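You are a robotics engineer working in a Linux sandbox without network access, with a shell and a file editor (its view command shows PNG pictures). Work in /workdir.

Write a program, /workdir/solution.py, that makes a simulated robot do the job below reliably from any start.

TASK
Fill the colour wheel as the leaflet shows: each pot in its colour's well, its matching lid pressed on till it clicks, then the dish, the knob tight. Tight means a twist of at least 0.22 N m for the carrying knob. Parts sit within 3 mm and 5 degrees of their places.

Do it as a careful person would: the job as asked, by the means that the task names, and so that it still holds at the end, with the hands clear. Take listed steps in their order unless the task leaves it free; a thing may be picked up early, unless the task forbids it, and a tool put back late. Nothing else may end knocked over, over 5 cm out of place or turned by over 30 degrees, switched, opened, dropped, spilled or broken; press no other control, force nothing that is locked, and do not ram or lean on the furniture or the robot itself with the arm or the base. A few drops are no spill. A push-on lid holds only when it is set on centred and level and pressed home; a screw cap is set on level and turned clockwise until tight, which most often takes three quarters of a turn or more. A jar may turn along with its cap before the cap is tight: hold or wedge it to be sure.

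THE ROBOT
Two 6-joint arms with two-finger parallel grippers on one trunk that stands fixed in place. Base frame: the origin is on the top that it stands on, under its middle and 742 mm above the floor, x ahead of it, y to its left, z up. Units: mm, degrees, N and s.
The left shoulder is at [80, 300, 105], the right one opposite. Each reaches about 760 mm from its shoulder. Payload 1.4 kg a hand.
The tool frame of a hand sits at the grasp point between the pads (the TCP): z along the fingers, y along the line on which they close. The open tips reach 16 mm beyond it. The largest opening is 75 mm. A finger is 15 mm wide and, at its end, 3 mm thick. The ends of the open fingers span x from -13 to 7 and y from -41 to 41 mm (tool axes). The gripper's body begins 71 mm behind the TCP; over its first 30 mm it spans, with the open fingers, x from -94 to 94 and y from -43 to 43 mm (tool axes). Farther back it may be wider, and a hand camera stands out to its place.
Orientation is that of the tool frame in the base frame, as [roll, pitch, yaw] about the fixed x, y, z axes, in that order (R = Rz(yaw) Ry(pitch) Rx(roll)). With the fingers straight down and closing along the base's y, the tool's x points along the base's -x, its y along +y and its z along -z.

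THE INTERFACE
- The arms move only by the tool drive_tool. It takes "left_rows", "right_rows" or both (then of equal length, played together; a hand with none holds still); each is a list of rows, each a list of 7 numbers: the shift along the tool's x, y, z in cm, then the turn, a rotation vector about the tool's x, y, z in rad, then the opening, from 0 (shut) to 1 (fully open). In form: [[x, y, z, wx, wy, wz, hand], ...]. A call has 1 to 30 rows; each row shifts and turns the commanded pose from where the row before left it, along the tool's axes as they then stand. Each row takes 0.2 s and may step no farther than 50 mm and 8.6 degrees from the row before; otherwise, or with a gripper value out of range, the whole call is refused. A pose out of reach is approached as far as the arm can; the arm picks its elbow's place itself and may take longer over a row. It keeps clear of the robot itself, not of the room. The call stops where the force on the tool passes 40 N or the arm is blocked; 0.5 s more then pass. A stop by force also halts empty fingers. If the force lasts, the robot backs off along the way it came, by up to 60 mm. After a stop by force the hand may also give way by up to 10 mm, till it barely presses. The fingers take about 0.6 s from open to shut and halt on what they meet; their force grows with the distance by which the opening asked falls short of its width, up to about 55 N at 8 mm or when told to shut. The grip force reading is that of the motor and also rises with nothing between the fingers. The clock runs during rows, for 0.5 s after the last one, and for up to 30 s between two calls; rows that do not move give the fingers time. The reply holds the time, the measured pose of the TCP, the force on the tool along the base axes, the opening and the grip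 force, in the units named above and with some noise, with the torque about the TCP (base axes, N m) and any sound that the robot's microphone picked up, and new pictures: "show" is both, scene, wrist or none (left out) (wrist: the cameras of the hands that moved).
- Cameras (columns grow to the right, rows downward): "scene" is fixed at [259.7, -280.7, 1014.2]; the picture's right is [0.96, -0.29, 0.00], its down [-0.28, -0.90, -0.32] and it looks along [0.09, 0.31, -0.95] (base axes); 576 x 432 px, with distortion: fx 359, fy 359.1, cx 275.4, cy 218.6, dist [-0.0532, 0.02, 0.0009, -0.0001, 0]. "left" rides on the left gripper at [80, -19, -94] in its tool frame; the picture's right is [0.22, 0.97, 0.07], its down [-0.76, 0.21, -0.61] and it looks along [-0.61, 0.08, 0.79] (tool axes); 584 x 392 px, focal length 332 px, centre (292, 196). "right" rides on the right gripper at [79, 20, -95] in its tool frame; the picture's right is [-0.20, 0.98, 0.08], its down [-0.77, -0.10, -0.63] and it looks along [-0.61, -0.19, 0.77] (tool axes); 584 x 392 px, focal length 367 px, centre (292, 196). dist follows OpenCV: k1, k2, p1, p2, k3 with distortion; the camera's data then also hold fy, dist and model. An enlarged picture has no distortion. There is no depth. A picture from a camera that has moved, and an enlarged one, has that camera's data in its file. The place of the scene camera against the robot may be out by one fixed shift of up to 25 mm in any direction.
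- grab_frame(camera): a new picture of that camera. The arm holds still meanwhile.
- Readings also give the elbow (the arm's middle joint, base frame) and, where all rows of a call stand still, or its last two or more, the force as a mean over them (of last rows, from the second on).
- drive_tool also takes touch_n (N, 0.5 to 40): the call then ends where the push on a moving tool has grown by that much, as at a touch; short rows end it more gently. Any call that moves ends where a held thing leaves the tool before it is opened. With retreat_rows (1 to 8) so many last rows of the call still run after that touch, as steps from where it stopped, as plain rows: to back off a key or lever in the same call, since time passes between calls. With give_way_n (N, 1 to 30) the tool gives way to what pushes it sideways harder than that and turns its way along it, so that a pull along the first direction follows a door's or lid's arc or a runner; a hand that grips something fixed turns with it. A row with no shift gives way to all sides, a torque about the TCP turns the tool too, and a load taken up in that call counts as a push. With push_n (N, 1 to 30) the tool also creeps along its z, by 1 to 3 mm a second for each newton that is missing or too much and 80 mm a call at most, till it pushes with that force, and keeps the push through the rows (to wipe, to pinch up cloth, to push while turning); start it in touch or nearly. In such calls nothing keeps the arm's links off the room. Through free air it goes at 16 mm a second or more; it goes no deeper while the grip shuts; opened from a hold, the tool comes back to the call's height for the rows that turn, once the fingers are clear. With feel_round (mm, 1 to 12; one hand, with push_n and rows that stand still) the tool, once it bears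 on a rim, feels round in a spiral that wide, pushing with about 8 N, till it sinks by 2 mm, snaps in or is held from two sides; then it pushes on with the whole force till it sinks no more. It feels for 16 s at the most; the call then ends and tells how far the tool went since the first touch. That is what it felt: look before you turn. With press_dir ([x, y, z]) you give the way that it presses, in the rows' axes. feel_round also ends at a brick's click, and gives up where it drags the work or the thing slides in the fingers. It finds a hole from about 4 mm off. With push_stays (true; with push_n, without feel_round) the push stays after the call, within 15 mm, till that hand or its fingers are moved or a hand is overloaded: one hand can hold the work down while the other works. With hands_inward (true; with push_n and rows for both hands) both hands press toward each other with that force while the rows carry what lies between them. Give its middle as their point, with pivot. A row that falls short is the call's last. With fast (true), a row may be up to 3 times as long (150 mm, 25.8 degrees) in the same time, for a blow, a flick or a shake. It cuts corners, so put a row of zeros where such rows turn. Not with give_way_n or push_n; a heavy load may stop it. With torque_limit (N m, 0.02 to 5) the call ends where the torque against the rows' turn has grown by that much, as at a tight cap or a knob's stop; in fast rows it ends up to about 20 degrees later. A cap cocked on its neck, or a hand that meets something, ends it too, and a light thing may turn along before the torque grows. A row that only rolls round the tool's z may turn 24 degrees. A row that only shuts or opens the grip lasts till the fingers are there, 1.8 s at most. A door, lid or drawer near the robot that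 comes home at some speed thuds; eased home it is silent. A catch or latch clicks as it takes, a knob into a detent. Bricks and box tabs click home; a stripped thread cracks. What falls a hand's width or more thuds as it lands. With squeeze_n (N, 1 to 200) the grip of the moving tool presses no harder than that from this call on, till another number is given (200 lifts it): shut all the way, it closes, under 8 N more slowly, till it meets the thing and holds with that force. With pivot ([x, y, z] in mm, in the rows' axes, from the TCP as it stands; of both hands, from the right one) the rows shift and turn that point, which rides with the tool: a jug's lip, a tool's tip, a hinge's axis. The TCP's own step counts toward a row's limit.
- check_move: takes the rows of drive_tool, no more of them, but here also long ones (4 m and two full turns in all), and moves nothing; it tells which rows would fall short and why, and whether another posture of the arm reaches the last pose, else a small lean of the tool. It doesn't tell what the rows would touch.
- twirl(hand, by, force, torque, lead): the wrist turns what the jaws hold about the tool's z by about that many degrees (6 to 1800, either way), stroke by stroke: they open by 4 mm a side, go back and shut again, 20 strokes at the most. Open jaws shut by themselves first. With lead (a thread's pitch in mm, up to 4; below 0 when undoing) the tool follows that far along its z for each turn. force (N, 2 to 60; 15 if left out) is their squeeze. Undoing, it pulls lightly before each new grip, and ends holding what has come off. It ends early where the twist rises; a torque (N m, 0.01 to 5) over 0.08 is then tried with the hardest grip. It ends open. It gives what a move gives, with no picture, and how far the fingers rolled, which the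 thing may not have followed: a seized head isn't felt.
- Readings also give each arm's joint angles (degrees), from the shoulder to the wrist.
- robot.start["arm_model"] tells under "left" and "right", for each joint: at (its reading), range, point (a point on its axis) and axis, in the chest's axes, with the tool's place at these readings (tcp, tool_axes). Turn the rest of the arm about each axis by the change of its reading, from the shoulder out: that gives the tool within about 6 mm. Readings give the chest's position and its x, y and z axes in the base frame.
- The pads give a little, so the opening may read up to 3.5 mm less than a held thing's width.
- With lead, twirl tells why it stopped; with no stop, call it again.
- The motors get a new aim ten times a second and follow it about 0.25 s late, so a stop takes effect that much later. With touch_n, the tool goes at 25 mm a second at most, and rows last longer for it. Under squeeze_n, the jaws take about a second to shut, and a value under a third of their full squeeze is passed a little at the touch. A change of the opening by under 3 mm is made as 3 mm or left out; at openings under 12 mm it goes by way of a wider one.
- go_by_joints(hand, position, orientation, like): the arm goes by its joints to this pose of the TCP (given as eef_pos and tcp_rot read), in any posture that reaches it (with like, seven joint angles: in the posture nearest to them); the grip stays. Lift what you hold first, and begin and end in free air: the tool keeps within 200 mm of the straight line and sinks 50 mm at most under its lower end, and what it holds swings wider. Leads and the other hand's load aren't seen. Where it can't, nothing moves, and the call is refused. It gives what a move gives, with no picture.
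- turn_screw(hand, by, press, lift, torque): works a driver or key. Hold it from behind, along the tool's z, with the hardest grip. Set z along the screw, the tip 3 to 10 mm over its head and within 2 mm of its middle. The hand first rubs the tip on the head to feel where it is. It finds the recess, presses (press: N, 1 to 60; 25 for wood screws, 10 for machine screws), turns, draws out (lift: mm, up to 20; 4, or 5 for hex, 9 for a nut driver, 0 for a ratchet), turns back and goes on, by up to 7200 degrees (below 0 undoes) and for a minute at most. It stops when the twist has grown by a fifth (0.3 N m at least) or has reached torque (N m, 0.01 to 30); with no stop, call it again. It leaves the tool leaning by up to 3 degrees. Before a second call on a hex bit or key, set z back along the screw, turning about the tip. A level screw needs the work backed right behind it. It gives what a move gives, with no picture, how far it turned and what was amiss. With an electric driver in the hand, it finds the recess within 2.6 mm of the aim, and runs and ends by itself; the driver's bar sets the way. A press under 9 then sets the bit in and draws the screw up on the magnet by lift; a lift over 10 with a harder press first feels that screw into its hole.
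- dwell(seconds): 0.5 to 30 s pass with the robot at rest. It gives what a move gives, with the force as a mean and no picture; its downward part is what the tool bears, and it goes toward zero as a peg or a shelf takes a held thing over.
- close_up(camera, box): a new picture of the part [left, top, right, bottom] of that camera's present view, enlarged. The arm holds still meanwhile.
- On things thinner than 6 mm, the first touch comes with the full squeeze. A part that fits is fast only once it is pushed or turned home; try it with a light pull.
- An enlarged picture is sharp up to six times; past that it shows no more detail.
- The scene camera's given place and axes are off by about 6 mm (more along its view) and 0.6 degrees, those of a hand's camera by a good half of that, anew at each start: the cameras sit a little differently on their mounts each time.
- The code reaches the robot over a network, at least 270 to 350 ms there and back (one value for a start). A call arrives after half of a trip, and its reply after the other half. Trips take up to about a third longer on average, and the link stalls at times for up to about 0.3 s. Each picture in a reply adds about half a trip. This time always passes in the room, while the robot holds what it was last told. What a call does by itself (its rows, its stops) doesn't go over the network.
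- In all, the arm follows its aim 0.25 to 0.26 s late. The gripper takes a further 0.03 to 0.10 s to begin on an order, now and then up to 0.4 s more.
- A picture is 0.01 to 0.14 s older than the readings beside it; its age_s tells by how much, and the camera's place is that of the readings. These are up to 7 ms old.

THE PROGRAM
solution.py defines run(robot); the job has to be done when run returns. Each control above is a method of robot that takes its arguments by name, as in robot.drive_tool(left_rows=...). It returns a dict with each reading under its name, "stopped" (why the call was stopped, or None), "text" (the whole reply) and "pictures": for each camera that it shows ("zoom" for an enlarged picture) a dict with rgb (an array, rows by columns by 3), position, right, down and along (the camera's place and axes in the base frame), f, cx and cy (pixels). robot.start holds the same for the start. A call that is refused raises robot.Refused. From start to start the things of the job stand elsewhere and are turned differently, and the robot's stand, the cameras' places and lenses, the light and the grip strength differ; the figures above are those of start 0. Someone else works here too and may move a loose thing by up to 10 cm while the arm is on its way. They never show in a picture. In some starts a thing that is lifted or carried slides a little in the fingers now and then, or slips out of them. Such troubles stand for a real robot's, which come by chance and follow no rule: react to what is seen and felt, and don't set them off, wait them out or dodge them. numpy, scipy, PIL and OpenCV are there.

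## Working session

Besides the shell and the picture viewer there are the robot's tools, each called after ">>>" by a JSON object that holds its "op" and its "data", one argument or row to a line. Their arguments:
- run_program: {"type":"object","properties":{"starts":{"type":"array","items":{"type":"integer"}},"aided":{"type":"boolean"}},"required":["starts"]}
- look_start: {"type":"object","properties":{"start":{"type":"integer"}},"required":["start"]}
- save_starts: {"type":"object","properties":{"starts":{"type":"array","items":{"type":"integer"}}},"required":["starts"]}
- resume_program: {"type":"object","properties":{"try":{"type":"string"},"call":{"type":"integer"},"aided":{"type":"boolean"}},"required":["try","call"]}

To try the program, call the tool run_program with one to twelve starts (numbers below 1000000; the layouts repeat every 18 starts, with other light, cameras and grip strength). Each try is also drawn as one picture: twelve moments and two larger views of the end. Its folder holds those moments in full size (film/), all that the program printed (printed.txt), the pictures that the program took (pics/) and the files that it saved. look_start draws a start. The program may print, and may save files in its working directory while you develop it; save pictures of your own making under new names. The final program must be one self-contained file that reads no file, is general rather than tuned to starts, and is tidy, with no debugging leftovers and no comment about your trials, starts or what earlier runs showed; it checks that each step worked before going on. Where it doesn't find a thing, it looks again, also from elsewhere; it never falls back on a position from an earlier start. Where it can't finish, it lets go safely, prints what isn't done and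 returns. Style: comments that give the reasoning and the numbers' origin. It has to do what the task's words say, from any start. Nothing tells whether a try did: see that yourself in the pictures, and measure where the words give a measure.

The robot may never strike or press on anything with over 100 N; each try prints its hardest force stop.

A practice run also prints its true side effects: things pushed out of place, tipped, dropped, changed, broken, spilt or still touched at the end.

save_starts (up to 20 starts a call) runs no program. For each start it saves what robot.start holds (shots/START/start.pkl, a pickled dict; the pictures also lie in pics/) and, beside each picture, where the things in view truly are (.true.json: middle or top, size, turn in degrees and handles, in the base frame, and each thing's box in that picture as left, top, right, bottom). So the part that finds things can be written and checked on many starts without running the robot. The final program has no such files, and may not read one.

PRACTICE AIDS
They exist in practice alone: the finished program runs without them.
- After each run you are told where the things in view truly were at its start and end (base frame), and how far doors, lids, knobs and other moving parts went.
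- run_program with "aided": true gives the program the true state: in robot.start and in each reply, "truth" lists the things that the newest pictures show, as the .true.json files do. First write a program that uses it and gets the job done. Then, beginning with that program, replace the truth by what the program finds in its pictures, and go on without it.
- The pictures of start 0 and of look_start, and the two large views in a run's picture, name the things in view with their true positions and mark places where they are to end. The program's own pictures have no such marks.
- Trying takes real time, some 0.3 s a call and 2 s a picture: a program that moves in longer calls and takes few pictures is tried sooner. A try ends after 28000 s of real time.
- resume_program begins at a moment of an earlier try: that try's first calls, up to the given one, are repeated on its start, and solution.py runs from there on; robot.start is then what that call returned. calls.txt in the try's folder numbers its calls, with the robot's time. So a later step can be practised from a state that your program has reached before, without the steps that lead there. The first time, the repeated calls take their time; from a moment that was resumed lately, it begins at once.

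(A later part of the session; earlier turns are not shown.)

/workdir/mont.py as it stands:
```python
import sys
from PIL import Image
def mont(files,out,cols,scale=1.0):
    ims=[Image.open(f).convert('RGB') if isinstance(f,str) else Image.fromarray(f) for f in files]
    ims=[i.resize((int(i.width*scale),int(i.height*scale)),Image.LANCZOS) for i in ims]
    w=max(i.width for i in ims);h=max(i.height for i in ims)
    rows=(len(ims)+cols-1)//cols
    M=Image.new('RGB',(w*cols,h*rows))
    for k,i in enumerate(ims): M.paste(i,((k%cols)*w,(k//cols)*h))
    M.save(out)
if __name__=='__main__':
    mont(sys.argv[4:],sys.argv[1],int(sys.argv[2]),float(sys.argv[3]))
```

```bash
cd /workdir && cat src/f_plan.py src/g_survey.py src/i_job.py src/dev.py
```

```text
# ---------------------------------------------------------------------------
# Planning: how to get somewhere, how to hold a thing and where to look from.
# ---------------------------------------------------------------------------

HOVER = 40.0  # from this far above a grasp the fingertips clear a pot by about 20
HEADINGS = turn(Z, np.arange(0, 360, 10))
# Beyond these pitches the gripper's body or the camera comes down to the mat.
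PITCHES = np.array([-34, -22, -10, 0, 10, 18, 26, 34, 42, 50, 56])


def shortfall(value, wanted, usual):
    """A cost that is 1 where a value falls short by the usual amount."""
    return (np.maximum(wanted - value, 0) / usual) ** 2


def raised(tool, rise):
    """Tool pose(s) drawn back upward, square to the line on which the fingers close."""
    closing = tool[..., :3, 1]
    return shift(rise * unit(Z - closing[..., 2:] * closing)) @ tool


def route(scene, arm, goal):
    """Postures to a goal: all joints turn evenly, and the shoulder lifts the hand over what is in the way.

    A load is carried no higher than need be, so that it has not far to fall.
    """
    shares = np.r_[[0] * 20, np.linspace(0, 1, 41), [1] * 20]
    columns = np.round(40 * shares).astype(int)
    lifts = np.arange(21)
    ways = []
    for detour in (0, -12, 12, -30, 30):
        along = shares[20:-20, None, None]
        grid = arm.q + along * (goal - arm.q) + np.sin(np.pi * along) * detour * np.eye(6)[0] - 1.5 * lifts[:, None] * np.eye(6)[1]
        room = scene.room(arm, grid)
        centres, radii = arm.balls(grid, arm.width, True)
        # Below 50 mm it could meet a pot that someone has moved.
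        costs = shortfall(room, 28, 4) + shortfall((centres[..., 2] - radii).min(-1), 55, 8) + 0.1 * lifts
        costs += shortfall(norm(links(grid)[3][..., :2, 3]), 110, 5)  # over its foot the swing is ill defined
        totals = [np.where(lifts == 0, 0, np.inf)]
        for column in columns:
            totals.append(minimum_filter1d(totals[-1], 3) + costs[column])
        chosen = [0]
        for total in totals[-2:0:-1]:
            chosen.insert(0, np.where(abs(lifts - chosen[0]) <= 1, total, np.inf).argmin())
        ways.append((room[columns, chosen].min() - min(room[0, 0], room[-1, 0], 15), grid[columns, chosen]))
        if ways[-1][0] > -2:
            break
    spare, path = max(ways, key=lambda way: way[0])
    note("  route", arm.side, goal.round(), "spare", spare, len(ways)) if len(ways) > 1 else None
    if spare < -8:
        raise Trouble("there is no free way for the arm")
    return paced(path)


def travel(scene, arm, goal):
    """Takes the other arm to its station, then this one to a posture."""
    other = scene.other(arm)
    moves = [(other, other.station)] if abs(other.q - other.station).max() > 8 else []
    for mover, posture in moves + [(arm, goal)]:
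        if mover.play(route(scene, mover, posture))["stopped"]:
            raise Trouble("the arm was stopped on its way")
        if abs(mover.q - posture).max() > 4:
            note("  off by", mover.q - posture)
            mover.play(paced(np.linspace(mover.q, posture)))


def grasps(thing, lean=0.0):
    """Tool poses against a thing, one for each pitch, with the fingertips at its GRIP height."""
    pitches = np.radians(PITCHES)
    heights = thing.GRIP * thing.scale + 4.5 * np.cos(pitches) + 6 * abs(np.sin(pitches))
    return shift(heights[:, None] * Z) @ turn(X, lean) @ turn(Y, -PITCHES) @ DOWN @ shift(-PAD)


def awkwardness(scene, arm, thing, tools, width, rises=(0, 12, 25, HOVER)):
    """The cost of coming down to each of these tool poses; infinite where it can't be done."""
    q = arm.posture(np.array([raised(tools, rise) for rise in rises]))
    slack = leeway(q).min(0)
    room = np.zeros(slack.shape)
    if (slack > 0).any():
        room[slack > 0] = scene.room(arm, q[:, slack > 0], width, [thing]).min(0)
    _, _, elbow, _, side, roll = np.moveaxis(q.min(0), -1, 0)
    # With the elbow nearly stretched, the readings are up to 15 mm farther out than the calibration knows.
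    cost = shortfall(room, 12, 3.5) + shortfall(slack, 8, 4) + shortfall(elbow, 68, 8) + (side / 40) ** 2 + (roll / 120) ** 2
    # The wheel's post shouldn't stand between the camera and the fingers.
    sight = apply(inv(scene.wheel.pose) @ tools, np.linspace(arm.camera[:3, 3], PAD, 8)[:5])
    cost += shortfall(cylinder_distance(sight, 0, 0, Wheel.COLLAR + 10).min(-1), 34, 14)
    return np.where(room > 1, cost, np.inf)


def best_headings(scene, arm, thing, pose, holds, width):
    """For each grasp, the cost and tool pose at the best heading round the thing's axis."""
    tools = pose @ HEADINGS @ holds[:, None]
    costs = awkwardness(scene, arm, thing, tools, width)
    # Among equals, stay with what the arm is already poised for.
    costs += np.minimum(abs(arm.posture(raised(tools, HOVER)) - arm.q).max(-1) / 12, 1)
    return costs.min(1), tools[np.arange(len(holds)), costs.argmin(1)]


def resting_places(scene, thing, lying):
    """Free poses on the mat where a thing can be put down to be taken anew."""
    far, side = scene.mat_half - thing.radius - 25
    spots = apply(scene.mat, plan_grid(np.arange(-far, far, 20), np.arange(-side, side, 20), 0)).reshape(-1, 3)
    room = np.min([norm(spots - other.pose[:3, 3]) - other.radius for other in scene.standing_about([thing])], 0)
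    poses = []
    while room.max() > thing.radius + 15 and len(poses) < 10:
        poses.append(shift(spots[room.argmax()]))
        room[norm(spots - spots[room.argmax()]) < 90] = 0
    on_side = shift(thing.radius * Z) @ HEADINGS[::3] @ turn(Y, 90) @ shift(-thing.height / 2 * Z)
    return poses + [pose @ way for pose in poses[:6] for way in on_side if lying]


def plan_carry(scene, thing, holder=None):
    """The next leg of a thing's way to its place: (arm, tool pose, pose of the thing there).

    The tool pose is that for taking it or, given the arm that holds it, for putting it down.
    Where no one grasp suits both ends, the way leads over the mat, where either arm takes it anew.
    """
    wide, narrow = thing.width + 16, thing.width + 10
    # Pressed from a steep angle, a thing twists in the fingers.
    steepness = np.tile(((PITCHES - 12) / 20) ** 2, len(scene.arms))

    def options(pose, width, lean=0):
        rated = [best_headings(scene, arm, thing, pose, grasps(thing, lean), width) for arm in scene.arms]
        return tuple(np.concatenate(part) for part in zip(*rated))

    if not holder:
        # A thing that is taken askew rights itself between the pads, or else when it is put down.
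        leans = np.array([0, -12, 12, -24, 24])
        costs, tools = map(np.array, zip(*(options(thing.pose, wide + abs(lean) / 4, lean) for lean in leans)))
        costs += (leans[:, None] / 6) ** 2
        taking, tools = costs.min(0) + steepness, tools[costs.argmin(0), np.arange(costs.shape[1])]
    lying = angle((holder.held if holder else thing.pose)[:3, 2], Z) > 45
    for stops in ([thing.place], [thing.place] + resting_places(scene, thing, lying)):
        there = np.array([options(stop, narrow)[0] for stop in stops])
        legs = (there[:, None] + there + steepness).min(-1) + 4
        onward = np.r_[0, legs[1:, 0]]
        onward = np.minimum(onward, (legs + onward).min(1))
        if holder:
            costs, tools = zip(*(best_headings(scene, holder, thing, stop, inv(holder.hold)[None], narrow) for stop in stops))
            totals = np.array(costs) + onward[:, None]
        else:
            totals = taking + there + onward[:, None]
        if totals.min() < 16:
            break
    note("  plan", thing.name, "held" if holder else "", "cost", totals.min(), "direct", totals[0].min(), "stops", len(stops))
    if np.isinf(totals.min()):
        raise Trouble(f"the {thing.name} is out of the hands' reach")
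    stop, choice = np.unravel_index(totals.argmin(), totals.shape)
    if holder:
        return holder, tools[stop][0], stops[stop]
    return scene.arms[choice // len(PITCHES)], tools[choice], stops[stop]


def lookouts(scene, arm, points):
    """Free postures over the mat, drawn at random, and how well each shows each point (0 to 1)."""
    postures = scene.chance.uniform([-85, -25, 60, 50, -25, -105], [85, 42, 125, 82, 25, 105], (4000, 6))
    heights = arm.pose(postures)[:, 2, 3]
    postures = postures[(heights > 125) & (heights < 270)]
    postures = postures[scene.room(arm, postures) > 40]
    cameras = arm.pose(postures) @ arm.camera
    blank = arm.view(arm.robot.start["pictures"][arm.side])
    if arm.load:
        blank = blank.behind(arm.load.bodies(arm.held))
    shown = sample(cv2.erode(blank.clear, np.ones((41, 41))), blank.pixels(apply(blank.pose @ inv(cameras), points)))
    rays = cameras[:, None, :3, 3] - points
    return postures, shown * np.clip((62 - angle(rays, Z)) / 20, 0, 1) * np.clip((560 - norm(rays)) / 200, 0, 1)


# ---------------------------------------------------------------------------
# Looking round.
# ---------------------------------------------------------------------------


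def first_sighting(scene, arm):
    """Swings the arm inward, its fingers 200 mm above the table, until the wheel shows."""
    inward = -np.sign(arm.mount[1, 3])
    for swing in (30, 50, 10, 70):
        arm.play(paced(np.linspace(arm.q, [inward * swing, 0, 80, 83, 0, 0])))
        view = arm.look()
        pose = scene.sight_wheel(view, 280, range(0, 360, 5))
        if pose is not None:
            if not scene.sightings:
                scene.stand = inv(shift(pose[:3, 3]) @ turn(Z, heading(pose[:3, 0]))) @ scene.stand
            scene.add_sighting(view, pose)
            scene.calibrate()
            return view
    raise Trouble("the wheel was not found")


def study_wheel(scene, arm):
    """Views of the wheel from postures that differ as much as they can."""
    views = [first_sighting(scene, arm)]
    for _ in range(5):
        postures, shown = lookouts(scene, arm, Wheel.WELLS + Wheel.FACE * Z)
        novelty = np.min([norm((postures - view.q) * [1.5, 1.5, 1.5, 1, 1, 0.5]) for view in views], 0)
        travel(scene, arm, postures[np.argmax(novelty * (shown.mean(1) > 0.6 * shown.mean(1).max()))])
        views.append(arm.look())
        pose = scene.sight_wheel(views[-1], 80)
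        if pose is not None:
            scene.add_sighting(views[-1], pose)
            scene.calibrate()
    return views


def sweep(scene, arm, points, most):
    """Yields views until all these points have shown well, most of them twice."""
    postures, shown = lookouts(scene, arm, points)
    wanting = np.ones(len(points))
    for _ in range(most):
        gains = shown @ wanting**2
        if gains.max() < 0.012 * len(points):
            return
        travel(scene, arm, postures[gains.argmax()])
        wanting *= 1 - 0.75 * shown[gains.argmax()]
        shown[norm(postures - postures[gains.argmax()]) < 25] = 0
        yield arm.look()


def own_half(scene, arm):
    """Points on an arm's half of the mat and on the table round it."""
    far, side = scene.mat_half + 60
    points = plan_grid(np.arange(-far, far - 20, 25), np.sign(arm.mount[1, 3]) * np.arange(-25, side, 25), 10).reshape(-1, 3)
    points = apply(scene.mat, points)
    return points[norm(points - scene.wheel.pose[:3, 3]) > scene.wheel.radius]


def survey(scene):
    """Calibrates both arms, measures the mat and finds the parts."""
    for arm in scene.arms:
        arm.play(paced(np.linspace(arm.q, PARKED)))
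    views = []
    for arm in scene.arms:
        own = study_wheel(scene, arm)
        for view in sweep(scene, arm, own_half(scene, arm), 7):
            own.append(view)
            pose = scene.sight_wheel(view, 20)
            if pose is not None:
                scene.add_sighting(view, pose)
        arm.find_fingers(own)
        travel(scene, arm, PARKED)
        views += own
    error = scene.calibrate()
    note("calibrated", error, "scale", 150 * scene.wheel.scale, len(views), len(scene.sightings))
    for view in views:
        view.pose = view.arm.pose(view.q) @ view.arm.camera
    scene.learn_colours(views)
    while not scene.measure_room(views):
        if len(views) > 45:
            raise Trouble("the mat's edges were not found")
        views += [view for arm in scene.arms for view in sweep(scene, arm, own_half(scene, arm), 7)]
    scene.identify(scene.parts, views)
    snapshot("survey", scene, views)


def search(scene, thing):
    """Looks for a lost thing: first about where it was last seen, then everywhere."""
    around = plan_grid(np.arange(-100, 101, 25), np.arange(-100, 101, 25), 15).reshape(-1, 3) + thing.last_seen * [1, 1, 0]
    arms = sorted(scene.arms, key=lambda arm: abs(norm(arm.foot[:3, 3] - thing.last_seen) - 330))
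    views = []
    for arm, points, most in [(arms[0], around, 3)] + [(arm, own_half(scene, arm), 7) for arm in arms]:
        arm.fingers(WIDEST)
        views += sweep(scene, arm, points, most)
        scene.identify([part for part in scene.parts if part.pose is None], views)
        snapshot("search", scene, views)
        if thing.pose is not None:
            return
    raise Trouble(f"the {thing.name} was not found")



# ---------------------------------------------------------------------------
# The job.
# ---------------------------------------------------------------------------


def back_off(scene):
    """Raises a hand that is down among the things."""
    for arm in scene.arms:
        if scene.room(arm, arm.q[None])[0] < 20:
            if not arm.load:
                arm.fingers(max(arm.width + 8, 50))
            arm.shift_by(30 * Z, 6)


def bring_home(scene, thing):
    for _ in range(6):
        try:
            carry(scene, next((arm for arm in scene.arms if arm.load), None) or take(scene, thing))
        except Trouble as trouble:
            note("TROUBLE", trouble)
            back_off(scene)
        if thing.home:
            return
    raise Trouble(f"the {thing.name} is not in its place")


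def run(robot):
    scene = Scene([Arm(robot, side) for side in ("left", "right")])
    scene.wheel.pose = np.eye(4)
    survey(scene)
    for thing in scene.pots[:6:2] + scene.lids[:6:2] + scene.parts[-2:]:
        bring_home(scene, thing)

import pickle, traceback, builtins, time, re, os
class Log:
    def __init__(s,robot): s.r=robot;s.start=robot.start;s.Refused=robot.Refused;s.log=[];s.n=0;s.t=0;s.add('start',{},robot.start)
    def add(s,n,k,r):
        r=dict(r);r['pictures']={c:{**p,'rgb':cv2.imencode('.png',p['rgb'])[1]} for c,p in r.get('pictures',{}).items()};r['call']=s.n
        s.t=r.get('time_s',s.t)
        s.log.append((n,k,r))
    def __getattr__(s,n):
        if n.startswith('__'): raise AttributeError(n)
        def f(**k):
            if _S: snapshot('call',_S[-1],0)
            s.n+=1;r=getattr(s.r,n)(**k);s.add(n,k,r);return r
        return f
    def note(s,k,v): s.log.append(('note',k,v))
    def save(s): pickle.dump(s.log,open('log.pkl','wb'))
np.set_printoptions(precision=1,suppress=True,linewidth=200)
_job=run
def note(*a):
    with open('notes.txt','a') as f: print(f'[{LOG.n} {LOG.t:.0f}s]',*[round(float(x),2) if isinstance(x,(float,np.floating)) else re.sub(r'\s+',' ',str(x)) if isinstance(x,np.ndarray) else x for x in a],file=f)
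def keep(k,v): LOG.note(k,v)
def tell(r):
    extra=[l for l in r['text'].split('\n') if l.strip() and not re.match(r'(time_s|left_|right_|chest|truth|\w+ joints allow)',l)]
    if extra: note('    >',re.sub(r'the force on the tool changed by as much as was asked; the commanded pose now lies on the row.s line, as far along as the tool got','TOUCH',' | '.join(extra))[:330])
_S=[]
_init=Scene.__init__
def _i(s,arms): _init(s,arms);_S.append(s)
Scene.__init__=_i
def state(S):
    return dict(scene={k:v for k,v in S.__dict__.items() if k in('mat','mat_half','wall','stand')},
      arms=[{**{k:v for k,v in a.__dict__.items() if k not in('robot','load','pictures')},'load':a.load.name if a.load else None} for a in S.arms],
      things=[{k:v for k,v in t.__dict__.items() if k!='base'} for t in [S.wheel]+S.parts])
def snapshot(name,S,views): keep('state',(name,LOG.n,copy.deepcopy(state(S))))
def shot(name,view,items):
    keep('shot',(name,LOG.n,view.pose,np.packbits(view.clear>.5),[(t.name,T) for t,T in items],copy.deepcopy(state(_S[-1]))))
def resumed(robot):
    st,first=pickle.loads(RESUME);now=robot.start;robot.start={**first,**now,'pictures':first['pictures']};robot.log[0][2]['arm_model']=first['arm_model']
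    robot.log[0][2]['pictures']={c:{**p,'rgb':cv2.imencode('.png',p['rgb'])[1]} for c,p in first['pictures'].items()}
    S=Scene([Arm(robot,h) for h in('left','right')]);S.__dict__.update(st['scene']);by={t.name:t for t in [S.wheel]+S.parts}
    for t,d in zip([S.wheel]+S.parts,st['things']): t.__dict__.update({k:v for k,v in d.items() if k!='seat' and not(k=='tint' and t is S.knob)})
    for a,d in zip(S.arms,st['arms']): q=a.q;a.__dict__.update(d);a.load=by.get(d['load']);a.pictures={};note('resumed',a.q-q);a.q=q
    return S
def run(robot):
    global LOG
    LOG=Log(robot)
    try: _job(LOG)
    except Exception: note(traceback.format_exc());print('CRASH',traceback.format_exc()[-200:])
    finally: note('cpu',time.process_time());snapshot('end',_S[-1],0);LOG.save()
def zoom(arm,thing,pose):
    c=View(LOG.start['pictures'][arm.side],arm.tool@arm.camera,1).pixels(thing.middle(pose)).round().astype(int).tolist()
    if not isinstance(thing,Dish): arm.robot.close_up(camera=arm.side,box=[c[0]-110,max(c[1]-110,0),c[0]+110,c[1]+85]);keep('zoom',(LOG.n,arm.side,thing.name,pose))
```

```bash
cd /workdir && cat src/h_skills.py; cat lib.py ed.py exp.sh nv.sh show.py
```

```text
# ---------------------------------------------------------------------------
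# Taking and putting. Each approach is corrected from a close look, so that only the
# last centimetres rest on the arm's readings.
# ---------------------------------------------------------------------------

TOUCH = 6.0  # N; the least push that stands out from the joints' friction
SQUEEZE = 30.0  # N


def level(pose):
    """The same place and heading, flat on the mat."""
    return shift(pose[:3, 3] * [1, 1, 0]) @ turn(Z, heading(pose[:3, 0]))


def measure_hold(scene, arm, picture):
    """Finds how the load sits in the hand. Between the pads it can slide and pitch, but little else."""
    view = scene.unblocked(arm.view(picture, past_fingers=False), arm.load, arm.held)
    view.pose = arm.camera
    guess = shift(-arm.hold[1, 3] * Y) @ arm.hold
    fits = [fit(arm.load.outline, [view], guess, [4, 0.7, 4, 2, 8, 2], reach) for reach in (3, 10)]
    hold, met, seen = max(fits, key=lambda result: convincing(*result[1:]))
    note("   hold", gap(arm.hold, hold), met, seen)
    if convincing(met, seen) > 0.35 and view.sees(arm.load.bodies(hold)[0]).mean() > 0.6:
        arm.hold = hold
    shot("hold", view, [(arm.load, hold)])


def take(scene, thing):
    """Picks a thing up, and gives the arm that holds it."""
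    poised = None
    for _ in range(7):
        if thing.pose is None:
            search(scene, thing)
        arm, tool, _ = plan_carry(scene, thing)
        away = gap(arm.tool, raised(tool, HOVER))
        if arm is poised and norm(away[:3]) < 20 and norm(away[3:]) < 12:
            break
        arm.opening = WIDEST
        travel(scene, arm, arm.posture(raised(tool, HOVER)))
        view = arm.look()
        scene.refresh(view)
        shot("hover", view, [(t, t.pose) for t in scene.standing_about()])
        poised = arm if thing.pose is not None else None
    else:
        raise Trouble(f"the {thing.name} could not be made out")
    note(" take", thing.name, arm.side, arm.posture(tool).round(), "pitch", angle(tool[:3, 0], thing.pose[:3, 2]) - 90, "lean", angle(tool[:3, 1], thing.pose[:3, 2]) - 90)
    arm.opening = thing.width + 16 + abs(angle(tool[:3, 1], thing.pose[:3, 2]) - 90) / 4
    arm.line(raised(tool, 28), rest=1)
    if arm.line(raised(tool, 24), raised(tool, 1), pace=5, touch_n=TOUCH + 2)["stopped"] and arm.tool[2, 3] > tool[2, 3] + 4:
        raise Trouble(f"the fingers met something on the way down to the {thing.name}")
    note("   down", gap(tool, arm.tool))
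    arm.settle(tool[:3, 3], 1.2)
    arm.fingers(0, squeeze_n=SQUEEZE)
    note("   shut", arm.width, thing.width, gap(tool, arm.tool))
    if not -5 < arm.width - thing.width < 4:
        raise Trouble(f"the fingers missed the {thing.name}")
    arm.load, arm.hold = thing, inv(arm.tool) @ thing.pose
    thing.lose()
    arm.line(raised(arm.tool, HOVER))
    measure_hold(scene, arm, arm.picture())
    zoom(arm, thing, arm.held)
    return arm


def find_wheel(scene, view):
    """Brings the wheel's pose up to date from a close view of it and of what is on it."""
    scene.move_wheel(level(scene.wheel.pose))
    together = [scene.wheel] + [part for part in scene.parts if part.home]
    fits = [scene.measure_together(together, view, [15, 15, 4, 0.6, 0.6, 2], reach) for reach in (5, 10, 20)]
    pose, merit = max(fits, key=lambda result: result[1])
    note("   wheel", gap(scene.wheel.pose, pose), merit)
    if merit < SURE:
        shot("wheel", view, [(t, t.pose) for t in together[::-1]])
        raise Trouble("the wheel is not where it was")
    scene.move_wheel(pose)
    shot("wheel", view, [(t, t.pose) for t in together[::-1]])


def sight_load(scene, arm):
    """Measures the load and what it goes onto in one picture."""
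    thing, picture = arm.load, arm.picture()
    measure_hold(scene, arm, picture)
    if thing is scene.dish and norm((arm.held - thing.place)[:2, 3]) < 50:
        return  # from here the dish hides the whole wheel
    view = arm.view(picture).behind(thing.bodies(arm.held))
    find_wheel(scene, view)
    # A pot has 1.4 mm of play in its well, and the dish 0.5 on the post.
    base = thing.base
    if base is scene.dish or (base is not scene.wheel and (arm.held - thing.place)[2, 3] > 25):
        pose, merit = scene.measure_together([base], view, [4, 4, 1, 0.6, 0.6, 1], 4)
        note("   base", gap(base.place, pose), merit)
        shot("base", scene.unblocked(view, base, pose), [(base, pose)])
        if merit > 0.3:
            base.pose = pose


def misfit(arm, height=0.0):
    """The step that would bring the load level and centred, this high over its place."""
    goal = arm.load.place @ shift(height * Z)
    return np.r_[(goal - arm.held)[:3, 3], np.degrees(np.cross(arm.held[:3, 2], goal[:3, 2]))]


def line_up(scene, arm):
    """Brings the load just over its place. It corrects on the way down, when the joints stick least."""
    entry = arm.load.ENTRY * arm.load.scale
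    sight_load(scene, arm)
    for height in (14, 6, 4, 10, 6, 4):
        arm.line(nudge(arm.held, misfit(arm, entry + height)) @ inv(arm.hold), pace=5, rest=1, show="wrist")
        sight_load(scene, arm)
        step = misfit(arm, entry + height)
        note("  miss", height, step)
        if height < 8 and norm(step[:2]) < 1.5 and norm(step[3:]) < 2:
            zoom(arm, arm.load, arm.held)
            return
    if norm(step[:2]) > 3.5 or norm(step[3:]) > 4:
        raise Trouble(f"the {arm.load.name} could not be lined up")


def let_go(arm, pose=None):
    """Opens the fingers a little and draws them off."""
    thing, pose = arm.load, arm.held if pose is None else pose
    thing.pose, arm.load = pose, None
    arm.fingers(thing.width + 10)
    top = raised(arm.tool, HOVER)
    arm.line(top)
    if norm(gap(arm.tool, top)[:3]) > 6:
        arm.line(top)
    arm.fingers(WIDEST)


def set_down(arm, pose):
    """Lowers the load till it meets the mat."""
    arm.line(shift((pose - arm.held)[:3, 3] + 8 * Z) @ arm.tool)
    arm.line(shift(-20 * Z) @ arm.tool, pace=2, touch_n=TOUCH)
    let_go(arm)


def lower(arm):
    """Lowers the load into its place. Gives how far short of that it met something."""
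    step = misfit(arm)[:3]
    arm.line(shift(step * [1, 1, 0] - 3 * Z) @ arm.tool, shift(step - 2 * Z) @ arm.tool, pace=2.5, touch_n=TOUCH)
    note("  lowered", -misfit(arm), arm.force)
    return -misfit(arm)[2]


def insert(scene, arm):
    """Lines the load up and lowers it, feeling for the hole where it bears on a rim."""
    thing = arm.load
    line_up(scene, arm)
    if lower(arm) > 3:
        arm.press(10, 5, feel_round=5)
        note("  felt", -misfit(arm), arm.force)
    sight_load(scene, arm)
    note("  inserted", -misfit(arm), arm.force)
    if -misfit(arm)[2] > 3.5:
        raise Trouble(f"the {thing.name} did not go in")


def sits(scene, thing, view):
    """Whether this view shows a thing in its place."""
    thing.pose = thing.place
    pose, merit = scene.measure_together([thing], view, [3, 3, 3, 3, 3, 1], 5)
    step = gap(thing.place, pose)
    note("  check", thing.name, step, merit, scene.off_colour(thing, scene.unblocked(view, thing, pose), pose))
    shot("check", scene.unblocked(view, thing, pose), [(thing, pose)])
    return merit > 0.35 and norm(step[:3]) < 4 and norm(step[3:5]) < 5


def leave(scene, arm):
    """Lets go of the load in its place, and looks whether it stays there."""
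    thing = arm.load
    let_go(arm, thing.place)
    view = arm.look()
    thing.home = True
    find_wheel(scene, view)
    zoom(arm, thing, thing.place)
    if not sits(scene, thing, view):
        thing.lose()
        raise Trouble(f"the {thing.name} does not sit in its place")


def put_pot(scene, arm):
    insert(scene, arm)
    leave(scene, arm)


def put_lid(scene, arm):
    line_up(scene, arm)
    if lower(arm) > 4:
        arm.press(8, 5, feel_round=5)
        note("  felt", -misfit(arm), arm.force)
    arm.fingers(0, squeeze_n=200, show="wrist")
    sight_load(scene, arm)
    note("  set", -misfit(arm), arm.force)
    arm.bear_down(30)
    leave(scene, arm)


def put_dish(scene, arm):
    """Over the wheel the dish blinds the camera, so the wheel is sighted from beside it first."""
    view = arm.view(arm.picture()).behind(scene.dish.bodies(arm.held))
    steps = np.concatenate([distance * AROUND[::2] for distance in (70, 95, 120)])
    postures = arm.posture(shift(steps) @ arm.tool)
    rim = apply(scene.wheel.pose, 100 * AROUND + 40 * Z)
    shown = np.array([view.sees(rim - step).mean() for step in steps])
    costs = norm(steps) / 100 + shortfall(shown, 0.5, 0.1) + shortfall(leeway(postures), 5, 1) + shortfall(scene.room(arm, postures), 20, 3)
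    note("  aside", steps[costs.argmin()], shown[costs.argmin()], costs.min())
    arm.line(shift(steps[costs.argmin()]) @ arm.tool, rest=1, show="wrist")
    sight_load(scene, arm)
    arm.line(nudge(arm.held, misfit(arm, Dish.ENTRY + 25)) @ inv(arm.hold), rest=1, show="wrist")
    insert(scene, arm)
    leave(scene, arm)


def put_knob(scene, arm):
    knob = arm.load
    line_up(scene, arm)
    if lower(arm) > 6:
        arm.press(8, 5, feel_round=6)
        note("  felt", -misfit(arm), arm.force)
    sight_load(scene, arm)
    note("  set", -misfit(arm), arm.force)

    def arc(way):
        centre = shift(arm.held[:3, 3])
        tools = centre @ turn(Z, way * 3.9 * np.arange(1, 31)) @ inv(centre) @ arm.tool
        postures = arm.posture(tools)
        good = (leeway(postures) > 4) & (postures[:, 2] > 50) & (scene.room(arm, postures, WIDEST, [knob]) > -20)
        good[:3] = True
        return tools[:min(np.argmin(np.r_[good, False]), 28)]

    for stroke in range(14):
        start, tools = arm.tool, arc(-1)
        reply = arm.line(*tools, push_n=5, press_dir=(-arm.tool[2, :3]).tolist(), torque_limit=0.3)
        note("  stroke", len(tools) * 4, gap(start, arm.tool), -misfit(arm), arm.force, np.array(reply[arm.side + "_torque"]) * 10, arm.width)
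        keep("truth", reply.get("truth"))
        sight_load(scene, arm)
        note("  seen", -misfit(arm))
        if reply["stopped"]:
            scene.stops = getattr(scene, "stops", 0) + 1
            if scene.stops == 3:
                break
        arm.press(1, 4)
        arm.fingers(knob.width + 14)
        arm.line(*arc(1))
        arm.fingers(0, squeeze_n=SQUEEZE)
    arm.press(1, 4)
    leave(scene, arm)


def carry(scene, arm):
    """Takes the load to its place or, if this grasp won't do for that, to a free spot."""
    thing = arm.load
    _, tool, pose = plan_carry(scene, thing, arm)
    final = np.allclose(pose, thing.place)
    note(" put", thing.name, "final" if final else pose[:3, 3], arm.posture(tool).round())
    travel(scene, arm, arm.posture(shift((max(HOVER, thing.ENTRY + 28) if final else HOVER) * Z) @ tool))
    if final:
        {Pot: put_pot, Lid: put_lid, Dish: put_dish, Knob: put_knob}[type(thing)](scene, arm)
    else:
        set_down(arm, pose)


import sys,glob,pickle,os,time;sys.path[:0]=['/workdir']
from tools import *
for _f in sorted(glob.glob('/workdir/src/[a-z]_*.py')): exec(compile(open(_f).read(),_f,'exec'))
np.set_printoptions(precision=2,suppress=True,linewidth=190)
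def note(*a): print(*[round(float(x),2) if isinstance(x,(float,np.floating)) else x for x in a])
def keep(*a): pass
def runof(s): return [d.split('/')[-1] for d in sorted(glob.glob(f'/workdir/runs/0[01][901]_start{s}'))][0]
def campose(p):
    U,_,V=np.linalg.svd(np.c_[p['right'],p['down'],p['along']]);T=shift(p['position']);T[:3,:3]=U@V;return T
def draw(view,items,k=2,crop=None):
    im=cv2.resize(np.clip(view.rgb*(.75+.25*view.clear[...,None]),0,255).astype('u1'),None,fx=k,fy=k,interpolation=cv2.INTER_CUBIC)
    for it in items:
        if isinstance(it,tuple):
            t,T=it;at,px,n,ok=view.find(t.outline(apply(inv(T),view.eye)),T,.8);P=apply(T,at);ok=ok&(norm(view.pixels(P)-px)<1)
        else: P=it;ok=[2]*len(P)
        for u,o in zip(view.pixels(P),ok): cv2.circle(im,tuple(int(x) for x in np.round(((u+.5)*k-.5)*4)),5,[(255,0,0),(0,255,0),(0,255,255)][int(o)],-1,cv2.LINE_AA,2)
    if crop is not None:
        u=(view.pixels(crop[0])*k).astype(int);r=crop[1];im=np.pad(im,((r,r),(r,r),(0,0)));u=np.clip(u,0,[im.shape[1]-2*r,im.shape[0]-2*r]);im=im[u[1]:u[1]+2*r,u[0]:u[0]+2*r]
    return np.ascontiguousarray(im)
def label(im,s): cv2.putText(im,s,(3,14),0,.5,(255,255,0),1,cv2.LINE_AA);return im
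def tell(r): pass
def shot(*a): pass
def snapshot(*a): pass
class _R: pass
def restore(L,st):
    rb=_R();rb.start=L[0][2];S=Scene([Arm(rb,h) for h in('left','right')]);S.__dict__.update(st['scene']);S.by={t.name:t for t in [S.wheel]+S.parts}
    for t,d in zip([S.wheel]+S.parts,st['things']): t.__dict__.update({k:v for k,v in copy.deepcopy(d).items() if k!='seat'})
    for a,d in zip(S.arms,st['arms']): a.__dict__.update(d);a.load=S.by.get(d['load'])
    return S
def shots(run,names=None,calls=None):
    """yields (name,call,scene,view,items,picture) of logged shot()s"""
    L=load(run);pics={r['call']:list(r['pictures'].items())[0] for n,k,r in L[1:] if n!='note' and r['pictures']}
    for n,k,r in L:
        if n=='note' and k=='shot':
            name,call,pose,clear,items,st=r
            if (names and name not in names) or (calls and call not in calls): continue
            S=restore(L,st);side,p=pics[max(c for c in pics if c<=call)];a=S.arms[side=='right'];v=View(p,pose,a.balance);v.arm=a;v.clear=np.unpackbits(clear)[:v.clear.size].reshape(v.clear.shape).astype('f4')
            yield name,call,S,v,[(S.by[t],T) for t,T in items],p
def survey_views(run,which='survey'):
    L=load(run);name,call,st=[r for n,k,r in L if n=='note' and k=='state' and r[0]==which][0];S=restore(L,st);V=[]
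    for n,k,r in L[1:]:
        if n!='note' and r['pictures'] and r['call']<=call:
            side,p=list(r['pictures'].items())[0];a=S.arms[side=='right'];a.read(r);V.append(a.view(p))
    for a in S.arms: a.q=PARKED
    return S,V
def planimg(S,V,h=0,step=1.5):
    P=plan_grid(np.arange(-330,330,step),np.arange(-520,520,step),h);tot=0;c=1e-9
    for v in V:
        px=v.pixels(P);w=(sample(v.clear,px)*np.cos(np.radians(angle(v.eye-P,Z)))**14)[...,None];tot=tot+w*sample(v.rgb,px);c=c+w
    im=np.clip(tot/c,0,255).astype('u1');f=lambda p:(int((p[1]+520)/step),int((p[0]+330)/step))
    cv2.polylines(im,[np.array([f(p) for p in apply(S.mat,np.c_[S.mat_half*[[1,1],[1,-1],[-1,-1],[-1,1]],[0]*4])])],True,(0,255,255));cv2.line(im,*[f(p) for p in apply(S.mat,[[-300,S.wall,0],[300,S.wall,0]])],(255,0,0))
    im=np.ascontiguousarray(im[::-1,::-1])
    for t in S.standing_about():
        u=f(t.middle());u=(im.shape[1]-u[0],im.shape[0]-u[1]);cv2.putText(im,t.name[:3]+t.name[-3:][0]+' %.2f %d'%(getattr(t,'merit',0),angle(t.pose[:3,2],Z)),u,0,.35,(255,255,0),1,cv2.LINE_AA)
    return im
def sub(f,a,b):
    import glob;f=glob.glob(f'/workdir/src/{f}*.py')[0] if len(f)<4 else f
    s=open(f).read();assert s.count(a)==1,(f,a,s.count(a));open(f,'w').write(s.replace(a,b))
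def redef(f,name,new):
    """replace a top-level function or a method by name"""
    import glob,ast;f=glob.glob(f'/workdir/src/{f}*.py')[0];s=open(f).read();t=ast.parse(s)
    for part in name.split('.'): t=[n for n in t.body if getattr(n,'name',0)==part][0]
    L=s.split('\n');L[min([t.lineno]+[d.lineno for d in t.decorator_list])-1:t.end_lineno]=new.strip('\n').split('\n') if new else [];open(f,'w').write('\n'.join(L))
#!/bin/bash
# ./exp.sh FILE RUN CALL : FILE defines job(scene)
cd /workdir; ./build.sh
python3 - $2 $3 >> solution.py <<'P'
import sys,pickle,zlib,base64;sys.path.insert(0,'/workdir')
from tools import load
L=load(sys.argv[1]);c=int(sys.argv[2])
st=[r[-1] for n,k,r in L if n=='note' and k in('shot','state') and r[1]<=c][-1]
first={'arm_model':L[0][2]['arm_model'],'pictures':{k:{**p,'rgb':p['rgb']*0} for k,p in L[0][2]['pictures'].items()}}
print('import zlib,base64\nRESUME=zlib.decompress(base64.b64decode(%r))\n_job=lambda robot:job(resumed(robot))'%base64.b64encode(zlib.compress(pickle.dumps((st,first)))))
P
cat $1 >> solution.py; python3 -m py_compile solution.py
#!/bin/bash
# brief notes: ./nv.sh run [from to]
awk -v a=${2:-0} -v b=${3:-99999} '/^\[/{n=substr($1,2)+0} n>=a&&n<=b' runs/$1/notes.txt | grep -v -E "${SKIP:-] +(hold|wheel|base|see|miss|down|plan|shut|fingers|mat|wall) |TOUCH|^ }" | sed -E 's/ +/ /g; s/ -?0\. ?\]/]/g; s/stopped in row [0-9]+ \([a-z]+ hand\): //; s/the [a-z]+ tool went since the first touch/went/; s/; the commanded pose is now the measured one//; s/ and bears again, or is held from two sides//' | cut -c1-170
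# ./py show.py run names(comma|all) calls(a-b,c|all) [zoom crop cols]
from lib import *
run,names,calls=sys.argv[1:4];k,crop,cols=[float(x) for x in sys.argv[4:7]] or (1,0,3)
calls=None if calls=='all' else [c for r in calls.split(',') for c in range(int(r.split('-')[0]),int(r.split('-')[-1])+1)]
o=[label(draw(v,it,k,(it[-1][0].middle(it[-1][1]),int(crop)) if crop else None),f'{c} {n}') for n,c,S,v,it,p in shots(run,None if names=='all' else names.split(','),calls)]
mont(o[:30],'tmp/a.png',int(cols))
```

```bash
cd /workdir && ls runs | tail -8 && ./nv.sh 021_start24 40 330 | head -150; cat tmp/s21.py
```

```text
016_start16
017_start0
018_start10
018_start2
019_start2
020_start2
021_start10
021_start24
[65 211s] calibrated 0.57 scale 150.99 26 17
[67 244s] take red pot left [ 15. -9. 132. 37. -3. -14.] pitch 18.0 lean 0.0
[77 260s] put red pot final [-40. 35. 74. 51. 1.]
[83 275s] lowered [ 4.1 -3.5 11.8 -0.5 -1.2] [-3.7 3.8 -1.6]
[84 292s] > went: [-1.5, -4.2, 0.5]
[84 292s] felt [ 2.7 -8.4 11.6 -1.2 -4.6] [-1.1 1.3 8.6]
[85 293s] inserted [ 5.2 -7.2 13. -1.1 -4.9] [ 3.9 -1.5 6.8]
[85 293s] TROUBLE the red pot did not go in
[86 296s] put red pot final [-40. 34. 76. 49. 0.]
[92 306s] lowered [-1.1 0.6 0.6 0.4 0.9] [-0.4 0.7 0.6]
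[93 307s] inserted [ 0.1 0.4 1.1 0.4 0.8] [-1. 0.3 1.2]
[98 313s] check red pot [-0.7 0.5 0.9 0.1 0.2] 0.82 0.0
[101 326s] take yellow pot right [28. 33. 81. 46. 4.] pitch 18.0 lean 0.0
[109 338s] put yellow pot final [ 39. 11. 107. 42. 2. -4.]
[115 350s] lowered [-0.7 -0.1 0.3 0.2 -0.1] [-0.9 0.4 3.4]
[116 352s] inserted [ 0.8 -0.4 -0.1 0.2 -0.3] [-0.2 -0.1 3.4]
[121 358s] check yellow pot [-0.3 -0.6 0.5 -0.1 0.] 0.86 0.0
[124 370s] take teal pot left [-31. 5. 118. 44. -1. -9.] pitch 10.0 lean 0.0
[132 383s] put teal pot final [-58. 20. 97. 52. 1. -2.]
[138 395s] lowered [ 1. -2.9 5.3 -1. -0.3] [-1.3 2.2 -0.9]
[139 412s] > went: [-0.9, 1.6, 0.8]
[139 412s] felt [ 0.3 -1.2 5.3 -3.5 -1.6] [ 0. -0. 8.8]
[140 414s] inserted [ -0.1 0.8 15.5 -15.3 -11.8 0.1] [ 1.4 -4.5 8. ]
[140 414s] TROUBLE the teal pot did not go in
[141 416s] put teal pot [ 7. 337.] [ 10. 23. 101. 59. -1. -1.]
[149 439s] take teal pot left [ 9. 4. 119. 44. 2. 1.] pitch 10.0 lean 0.0
[156 450s] put teal pot final [-58. 18. 99. 51. 0. -2.]
[162 466s] lowered [-0.5 0.7 1.2 0.5 0.7] [-0.4 -0.1 3.2]
[163 467s] inserted [ 0.6 -0.3 0.3 0.6 -0.4] [-0.2 -0.1 2.6]
[168 473s] check teal pot [-1.2 1.1 1.4 0.8 0.5] 0.66 0.0
[170 479s] take red lid left [-72. 10. 116. 31. -2. -8.] pitch 18.0 lean 0.0
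[177 490s] put red lid final [-40. 35. 71. 54. 0.]
[184 505s] lowered [ 1. -0.2 5.5 -0.4 -1.1] [-4.2 2.9 -1.5]
[185 509s] > went: [1.4, -0.7, -5.8] | it sank
[185 509s] felt [ 3.1 -0.7 -1.7 -0.7 -1.7] [-1.1 0.7 7.5]
[186 510s] set [ 2.9 -1.9 -1.3 -0.7 -1.] [ 1. -0.6 5.4]
[187 512s] bear [-0.4 0.1 4. ] [-0.1 0.4 0.3 1.8 0. 0.5] [-1.1 2.2 -1.4 0.4 0.4 -0.4]
[188 514s] > heard: snap
[188 514s] bear [ 0.8 -1.2 8.5] [-0.1 0.9 0.4 4.4 -0.1 0.6] [-3.4 3.7 -3.7 0.8 1. -0.4]
[189 516s] eased [ 0. 0.1 -0.4] [-1.1 1.6 -1.1 0.5 0.4 -0.4]
[194 522s] check red lid [ 1.3 -0.8 -1.4 -0.7 -1.2] 0.56 0.0
[197 535s] take yellow lid right [-12. -10. 136. 42. 2. -6.] pitch 10.0 lean 0.0
[205 547s] put yellow lid final [39. 20. 92. 59. 2. -5.]
[211 560s] lowered [ 1.8 0.5 0.5 -0.6 -1.1] [1.1 0.5 1.3]
[212 561s] set [ 4. 1.8 1.1 5.3 -6.9 -0.1] [-0.8 -0.7 0.6]
[213 563s] bear [0.8 1. 3.2] [-0. 0.5 0.1 -0.5 -0.3 0.2] [-1.7 0.1 -0.3 0.1 0.3 -0.1]
[214 565s] bear [-1.6 -1.3 9.5] [ 0.1 0.6 0.3 -2.3 -0.2 0.1] [-1.3 0.7 -2.3 0.2 0.5 -0.2]
[215 567s] bear [ 0.8 0.3 16.6] [-0. 1. 0.5 -0.4 -0.1 0.1] [-2.5 0.3 -3.3 0.1 0.8 -0.1]
[216 568s] > heard: snap
[216 568s] bear [-0. -0.2 21.5] [-0.1 1.1 0.8 -2. -0.4 0.1] [-2.8 0.8 -4.7 -0.1 0.9]
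[217 571s] eased [ 2.8 2. -0.5] [-2. 0.2 -1.5 0.3 0.6 -0.2]
[222 577s] check yellow lid [ 1.6 0.8 -1.7 0.1 -1.3] 0.6 0
[224 583s] take teal lid right [ 25. -7. 133. 41. 4. 3.] pitch 10.0 lean 0.0
[232 595s] put teal lid final [58. 21. 91. 57. 2. -3.]
[238 608s] lowered [ 1. 1.4 0. -0.9 -1.] [1.4 1.3 3.6]
[239 610s] set [ 1.5 2.2 -1.4 0.1 0.8] [0.8 1. 3.1]
[240 612s] bear [-1.9 -2.8 2.1] [ 0.1 0.4 0.5 -0.8 -0.3] [-0.1 -0.7 1. -0. 0.3 -0.1]
[241 614s] bear [0.3 0.3 7.6] [ 0.1 0.6 0.9 2.6 -0.2 -0.1] [-1.6 -2.4 -0.3 -0.6 0.7]
[242 615s] > heard: snap
[242 615s] bear [-0.2 -0.1 15. ] [ 0.2 0.9 1. 1.8 -0.4 -0.1] [-0.5 -2.1 -1.8 -0.5 0.6 -0.1]
[243 618s] eased [-1.9 -3. -4.5] [-0.1 -0.3 0.5 0.1 0.2 -0.1]
[248 623s] check teal lid [ 1.1 1.5 -2.6 1.2 -0.1] 0.44 0
[250 630s] take dish right [ 1. 16. 106. 38. 1. -6.] pitch 18.0 lean 0.0
[256 641s] put dish final [47. 22. 82. 56. 3. -3.]
[258 647s] aside [-115.9 31.1] 0.46 1.37
[264 663s] lowered [-0. 0.6 33.1 -0. 0.1] [-3.4 -3.6 -3.5]
[265 681s] > went: [-0.5, 1.7, 0.0]
[265 681s] felt [-1.1 2.3 32. -2.1 -0.8] [-0.7 -1. 7.1]
[266 682s] inserted [-1.1 2.3 32.1 -2.2 -0.8] [-3.5 -5.2 7.3]
[266 682s] TROUBLE the dish did not go in
[267 684s] put dish final [48. 23. 80. 58. 2. -3.]
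[269 687s] aside [-115.9 31.1] 0.48 1.24
[274 704s] lowered [-1.1 -0.3 1.3 0.2 -0.2] [2.3 1.3 3.2]
[275 705s] inserted [-1.2 -0.3 1.3 0.3 -0.1] [1.8 2. 3.5]
[279 711s] check dish [-0. -0. 0.1 -0.1 0.1] 0.84 0
[282 723s] take knob left [-17. 28. 90. 41. -0. -3.] pitch 18.0 lean 0.0
[292 738s] put knob final [-48. 23. 77. 62. 2. -2.]
[298 750s] lowered [ 0.1 -0.7 9.5 -0.4 -0.6] [-3.2 3.2 -2.1]
[299 768s] > went: [-1.5, 0.2, -0.4]
[299 768s] felt [-1.2 0.2 7.9 -3.7 -4.4] [-0.2 0.3 9. ]
[300 769s] set [ 0.4 -0.7 9.9 -2.6 -3.8] [ 3. -3.5 8.4]
[301 774s] stroke 88 [ 5.9 0.3 -3. -0.2 0.3 -85.6] [ 1.5 -0.1 6.9 -3.3 2.3] [ 2.8 -2.6 6.3] [5.9 4.6 1.1] 35.3
[302 775s] seen [ 1.4 0.1 6.6 -3.6 1.7 0.1]
[306 788s] TROUBLE the knob slipped out
from lib import *
# vision's load-vs-target offset against truth
def tname(n): return n.replace('paint ','').replace('pot lid','lid').replace('mixing ','').replace('carrying ','')
out={}
for run in sys.argv[1:]:
    L=load(run);R={r['call']:r for n,k,r in L if n!='note'};ST={r[1]:r[2] for n,k,r in L if n=='note' and k=='state'};known={}
    import re
    seen={r[1] for n,k,r in L if n=='note' and k=='shot' and r[0]=='wheel'}
    for c,r in R.items():
        now={tname(t['name']):t for t in r.get('truth',[])};known.update(now)
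        if c not in seen or c not in ST: continue
        S=restore(L,ST[c]);a=[a for a in S.arms if a.side in r['pictures']][0];t=a.load
        if t is None or t.name not in now: continue
        b=t.base;bn='wheel base' if b is S.wheel else b.name
        if bn not in known: continue
        W=turn(Z,-heading(S.stand[:3,0]))[:3,:3]
        if 'wheel base' in known: W=turn(Z,known['wheel base']['yaw']+90)[:3,:3]
        true=(np.array(now[t.name]['centre'])-known[bn]['centre'])@W;vis=(t.middle(a.held)-b.middle())@S.wheel.pose[:3,:3]
        u=unit((a.held[:3,3]-(a.tool@a.camera)[:3,3])*[1,1,0]);e=vis-true
        out.setdefault((t.name.split()[-1],run,t.name,a.side,round(angle(a.tool[:3,0],Z)/8)*8-90),[]).append([e@u,e@np.cross(Z,u),e[2]])
for k in sorted(out):
    if len(out[k])>2: print(k,len(out[k]),np.median(out[k],0),np.std(out[k],0))
```

```bash
cd /workdir && ./py show.py 021_start24 wheel 160-175,285-300 1 0 3; cat tools.py py
```

```text
import pickle,cv2,numpy as np
from mont import mont
def load(d):
    L=pickle.load(open(f'/workdir/runs/{d}/log.pkl','rb'))
    for n,k,r in L:
        if n!='note':
            for p in r['pictures'].values(): p['rgb']=cv2.imdecode(p['rgb'],1)
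    return L
#!/bin/bash
rm -f /workdir/tmp/a.png /workdir/tmp/b.png
OMP_NUM_THREADS=1 OPENBLAS_NUM_THREADS=1 PYTHONPATH=$PYTHONPATH:/workdir exec python3 "$@"
```

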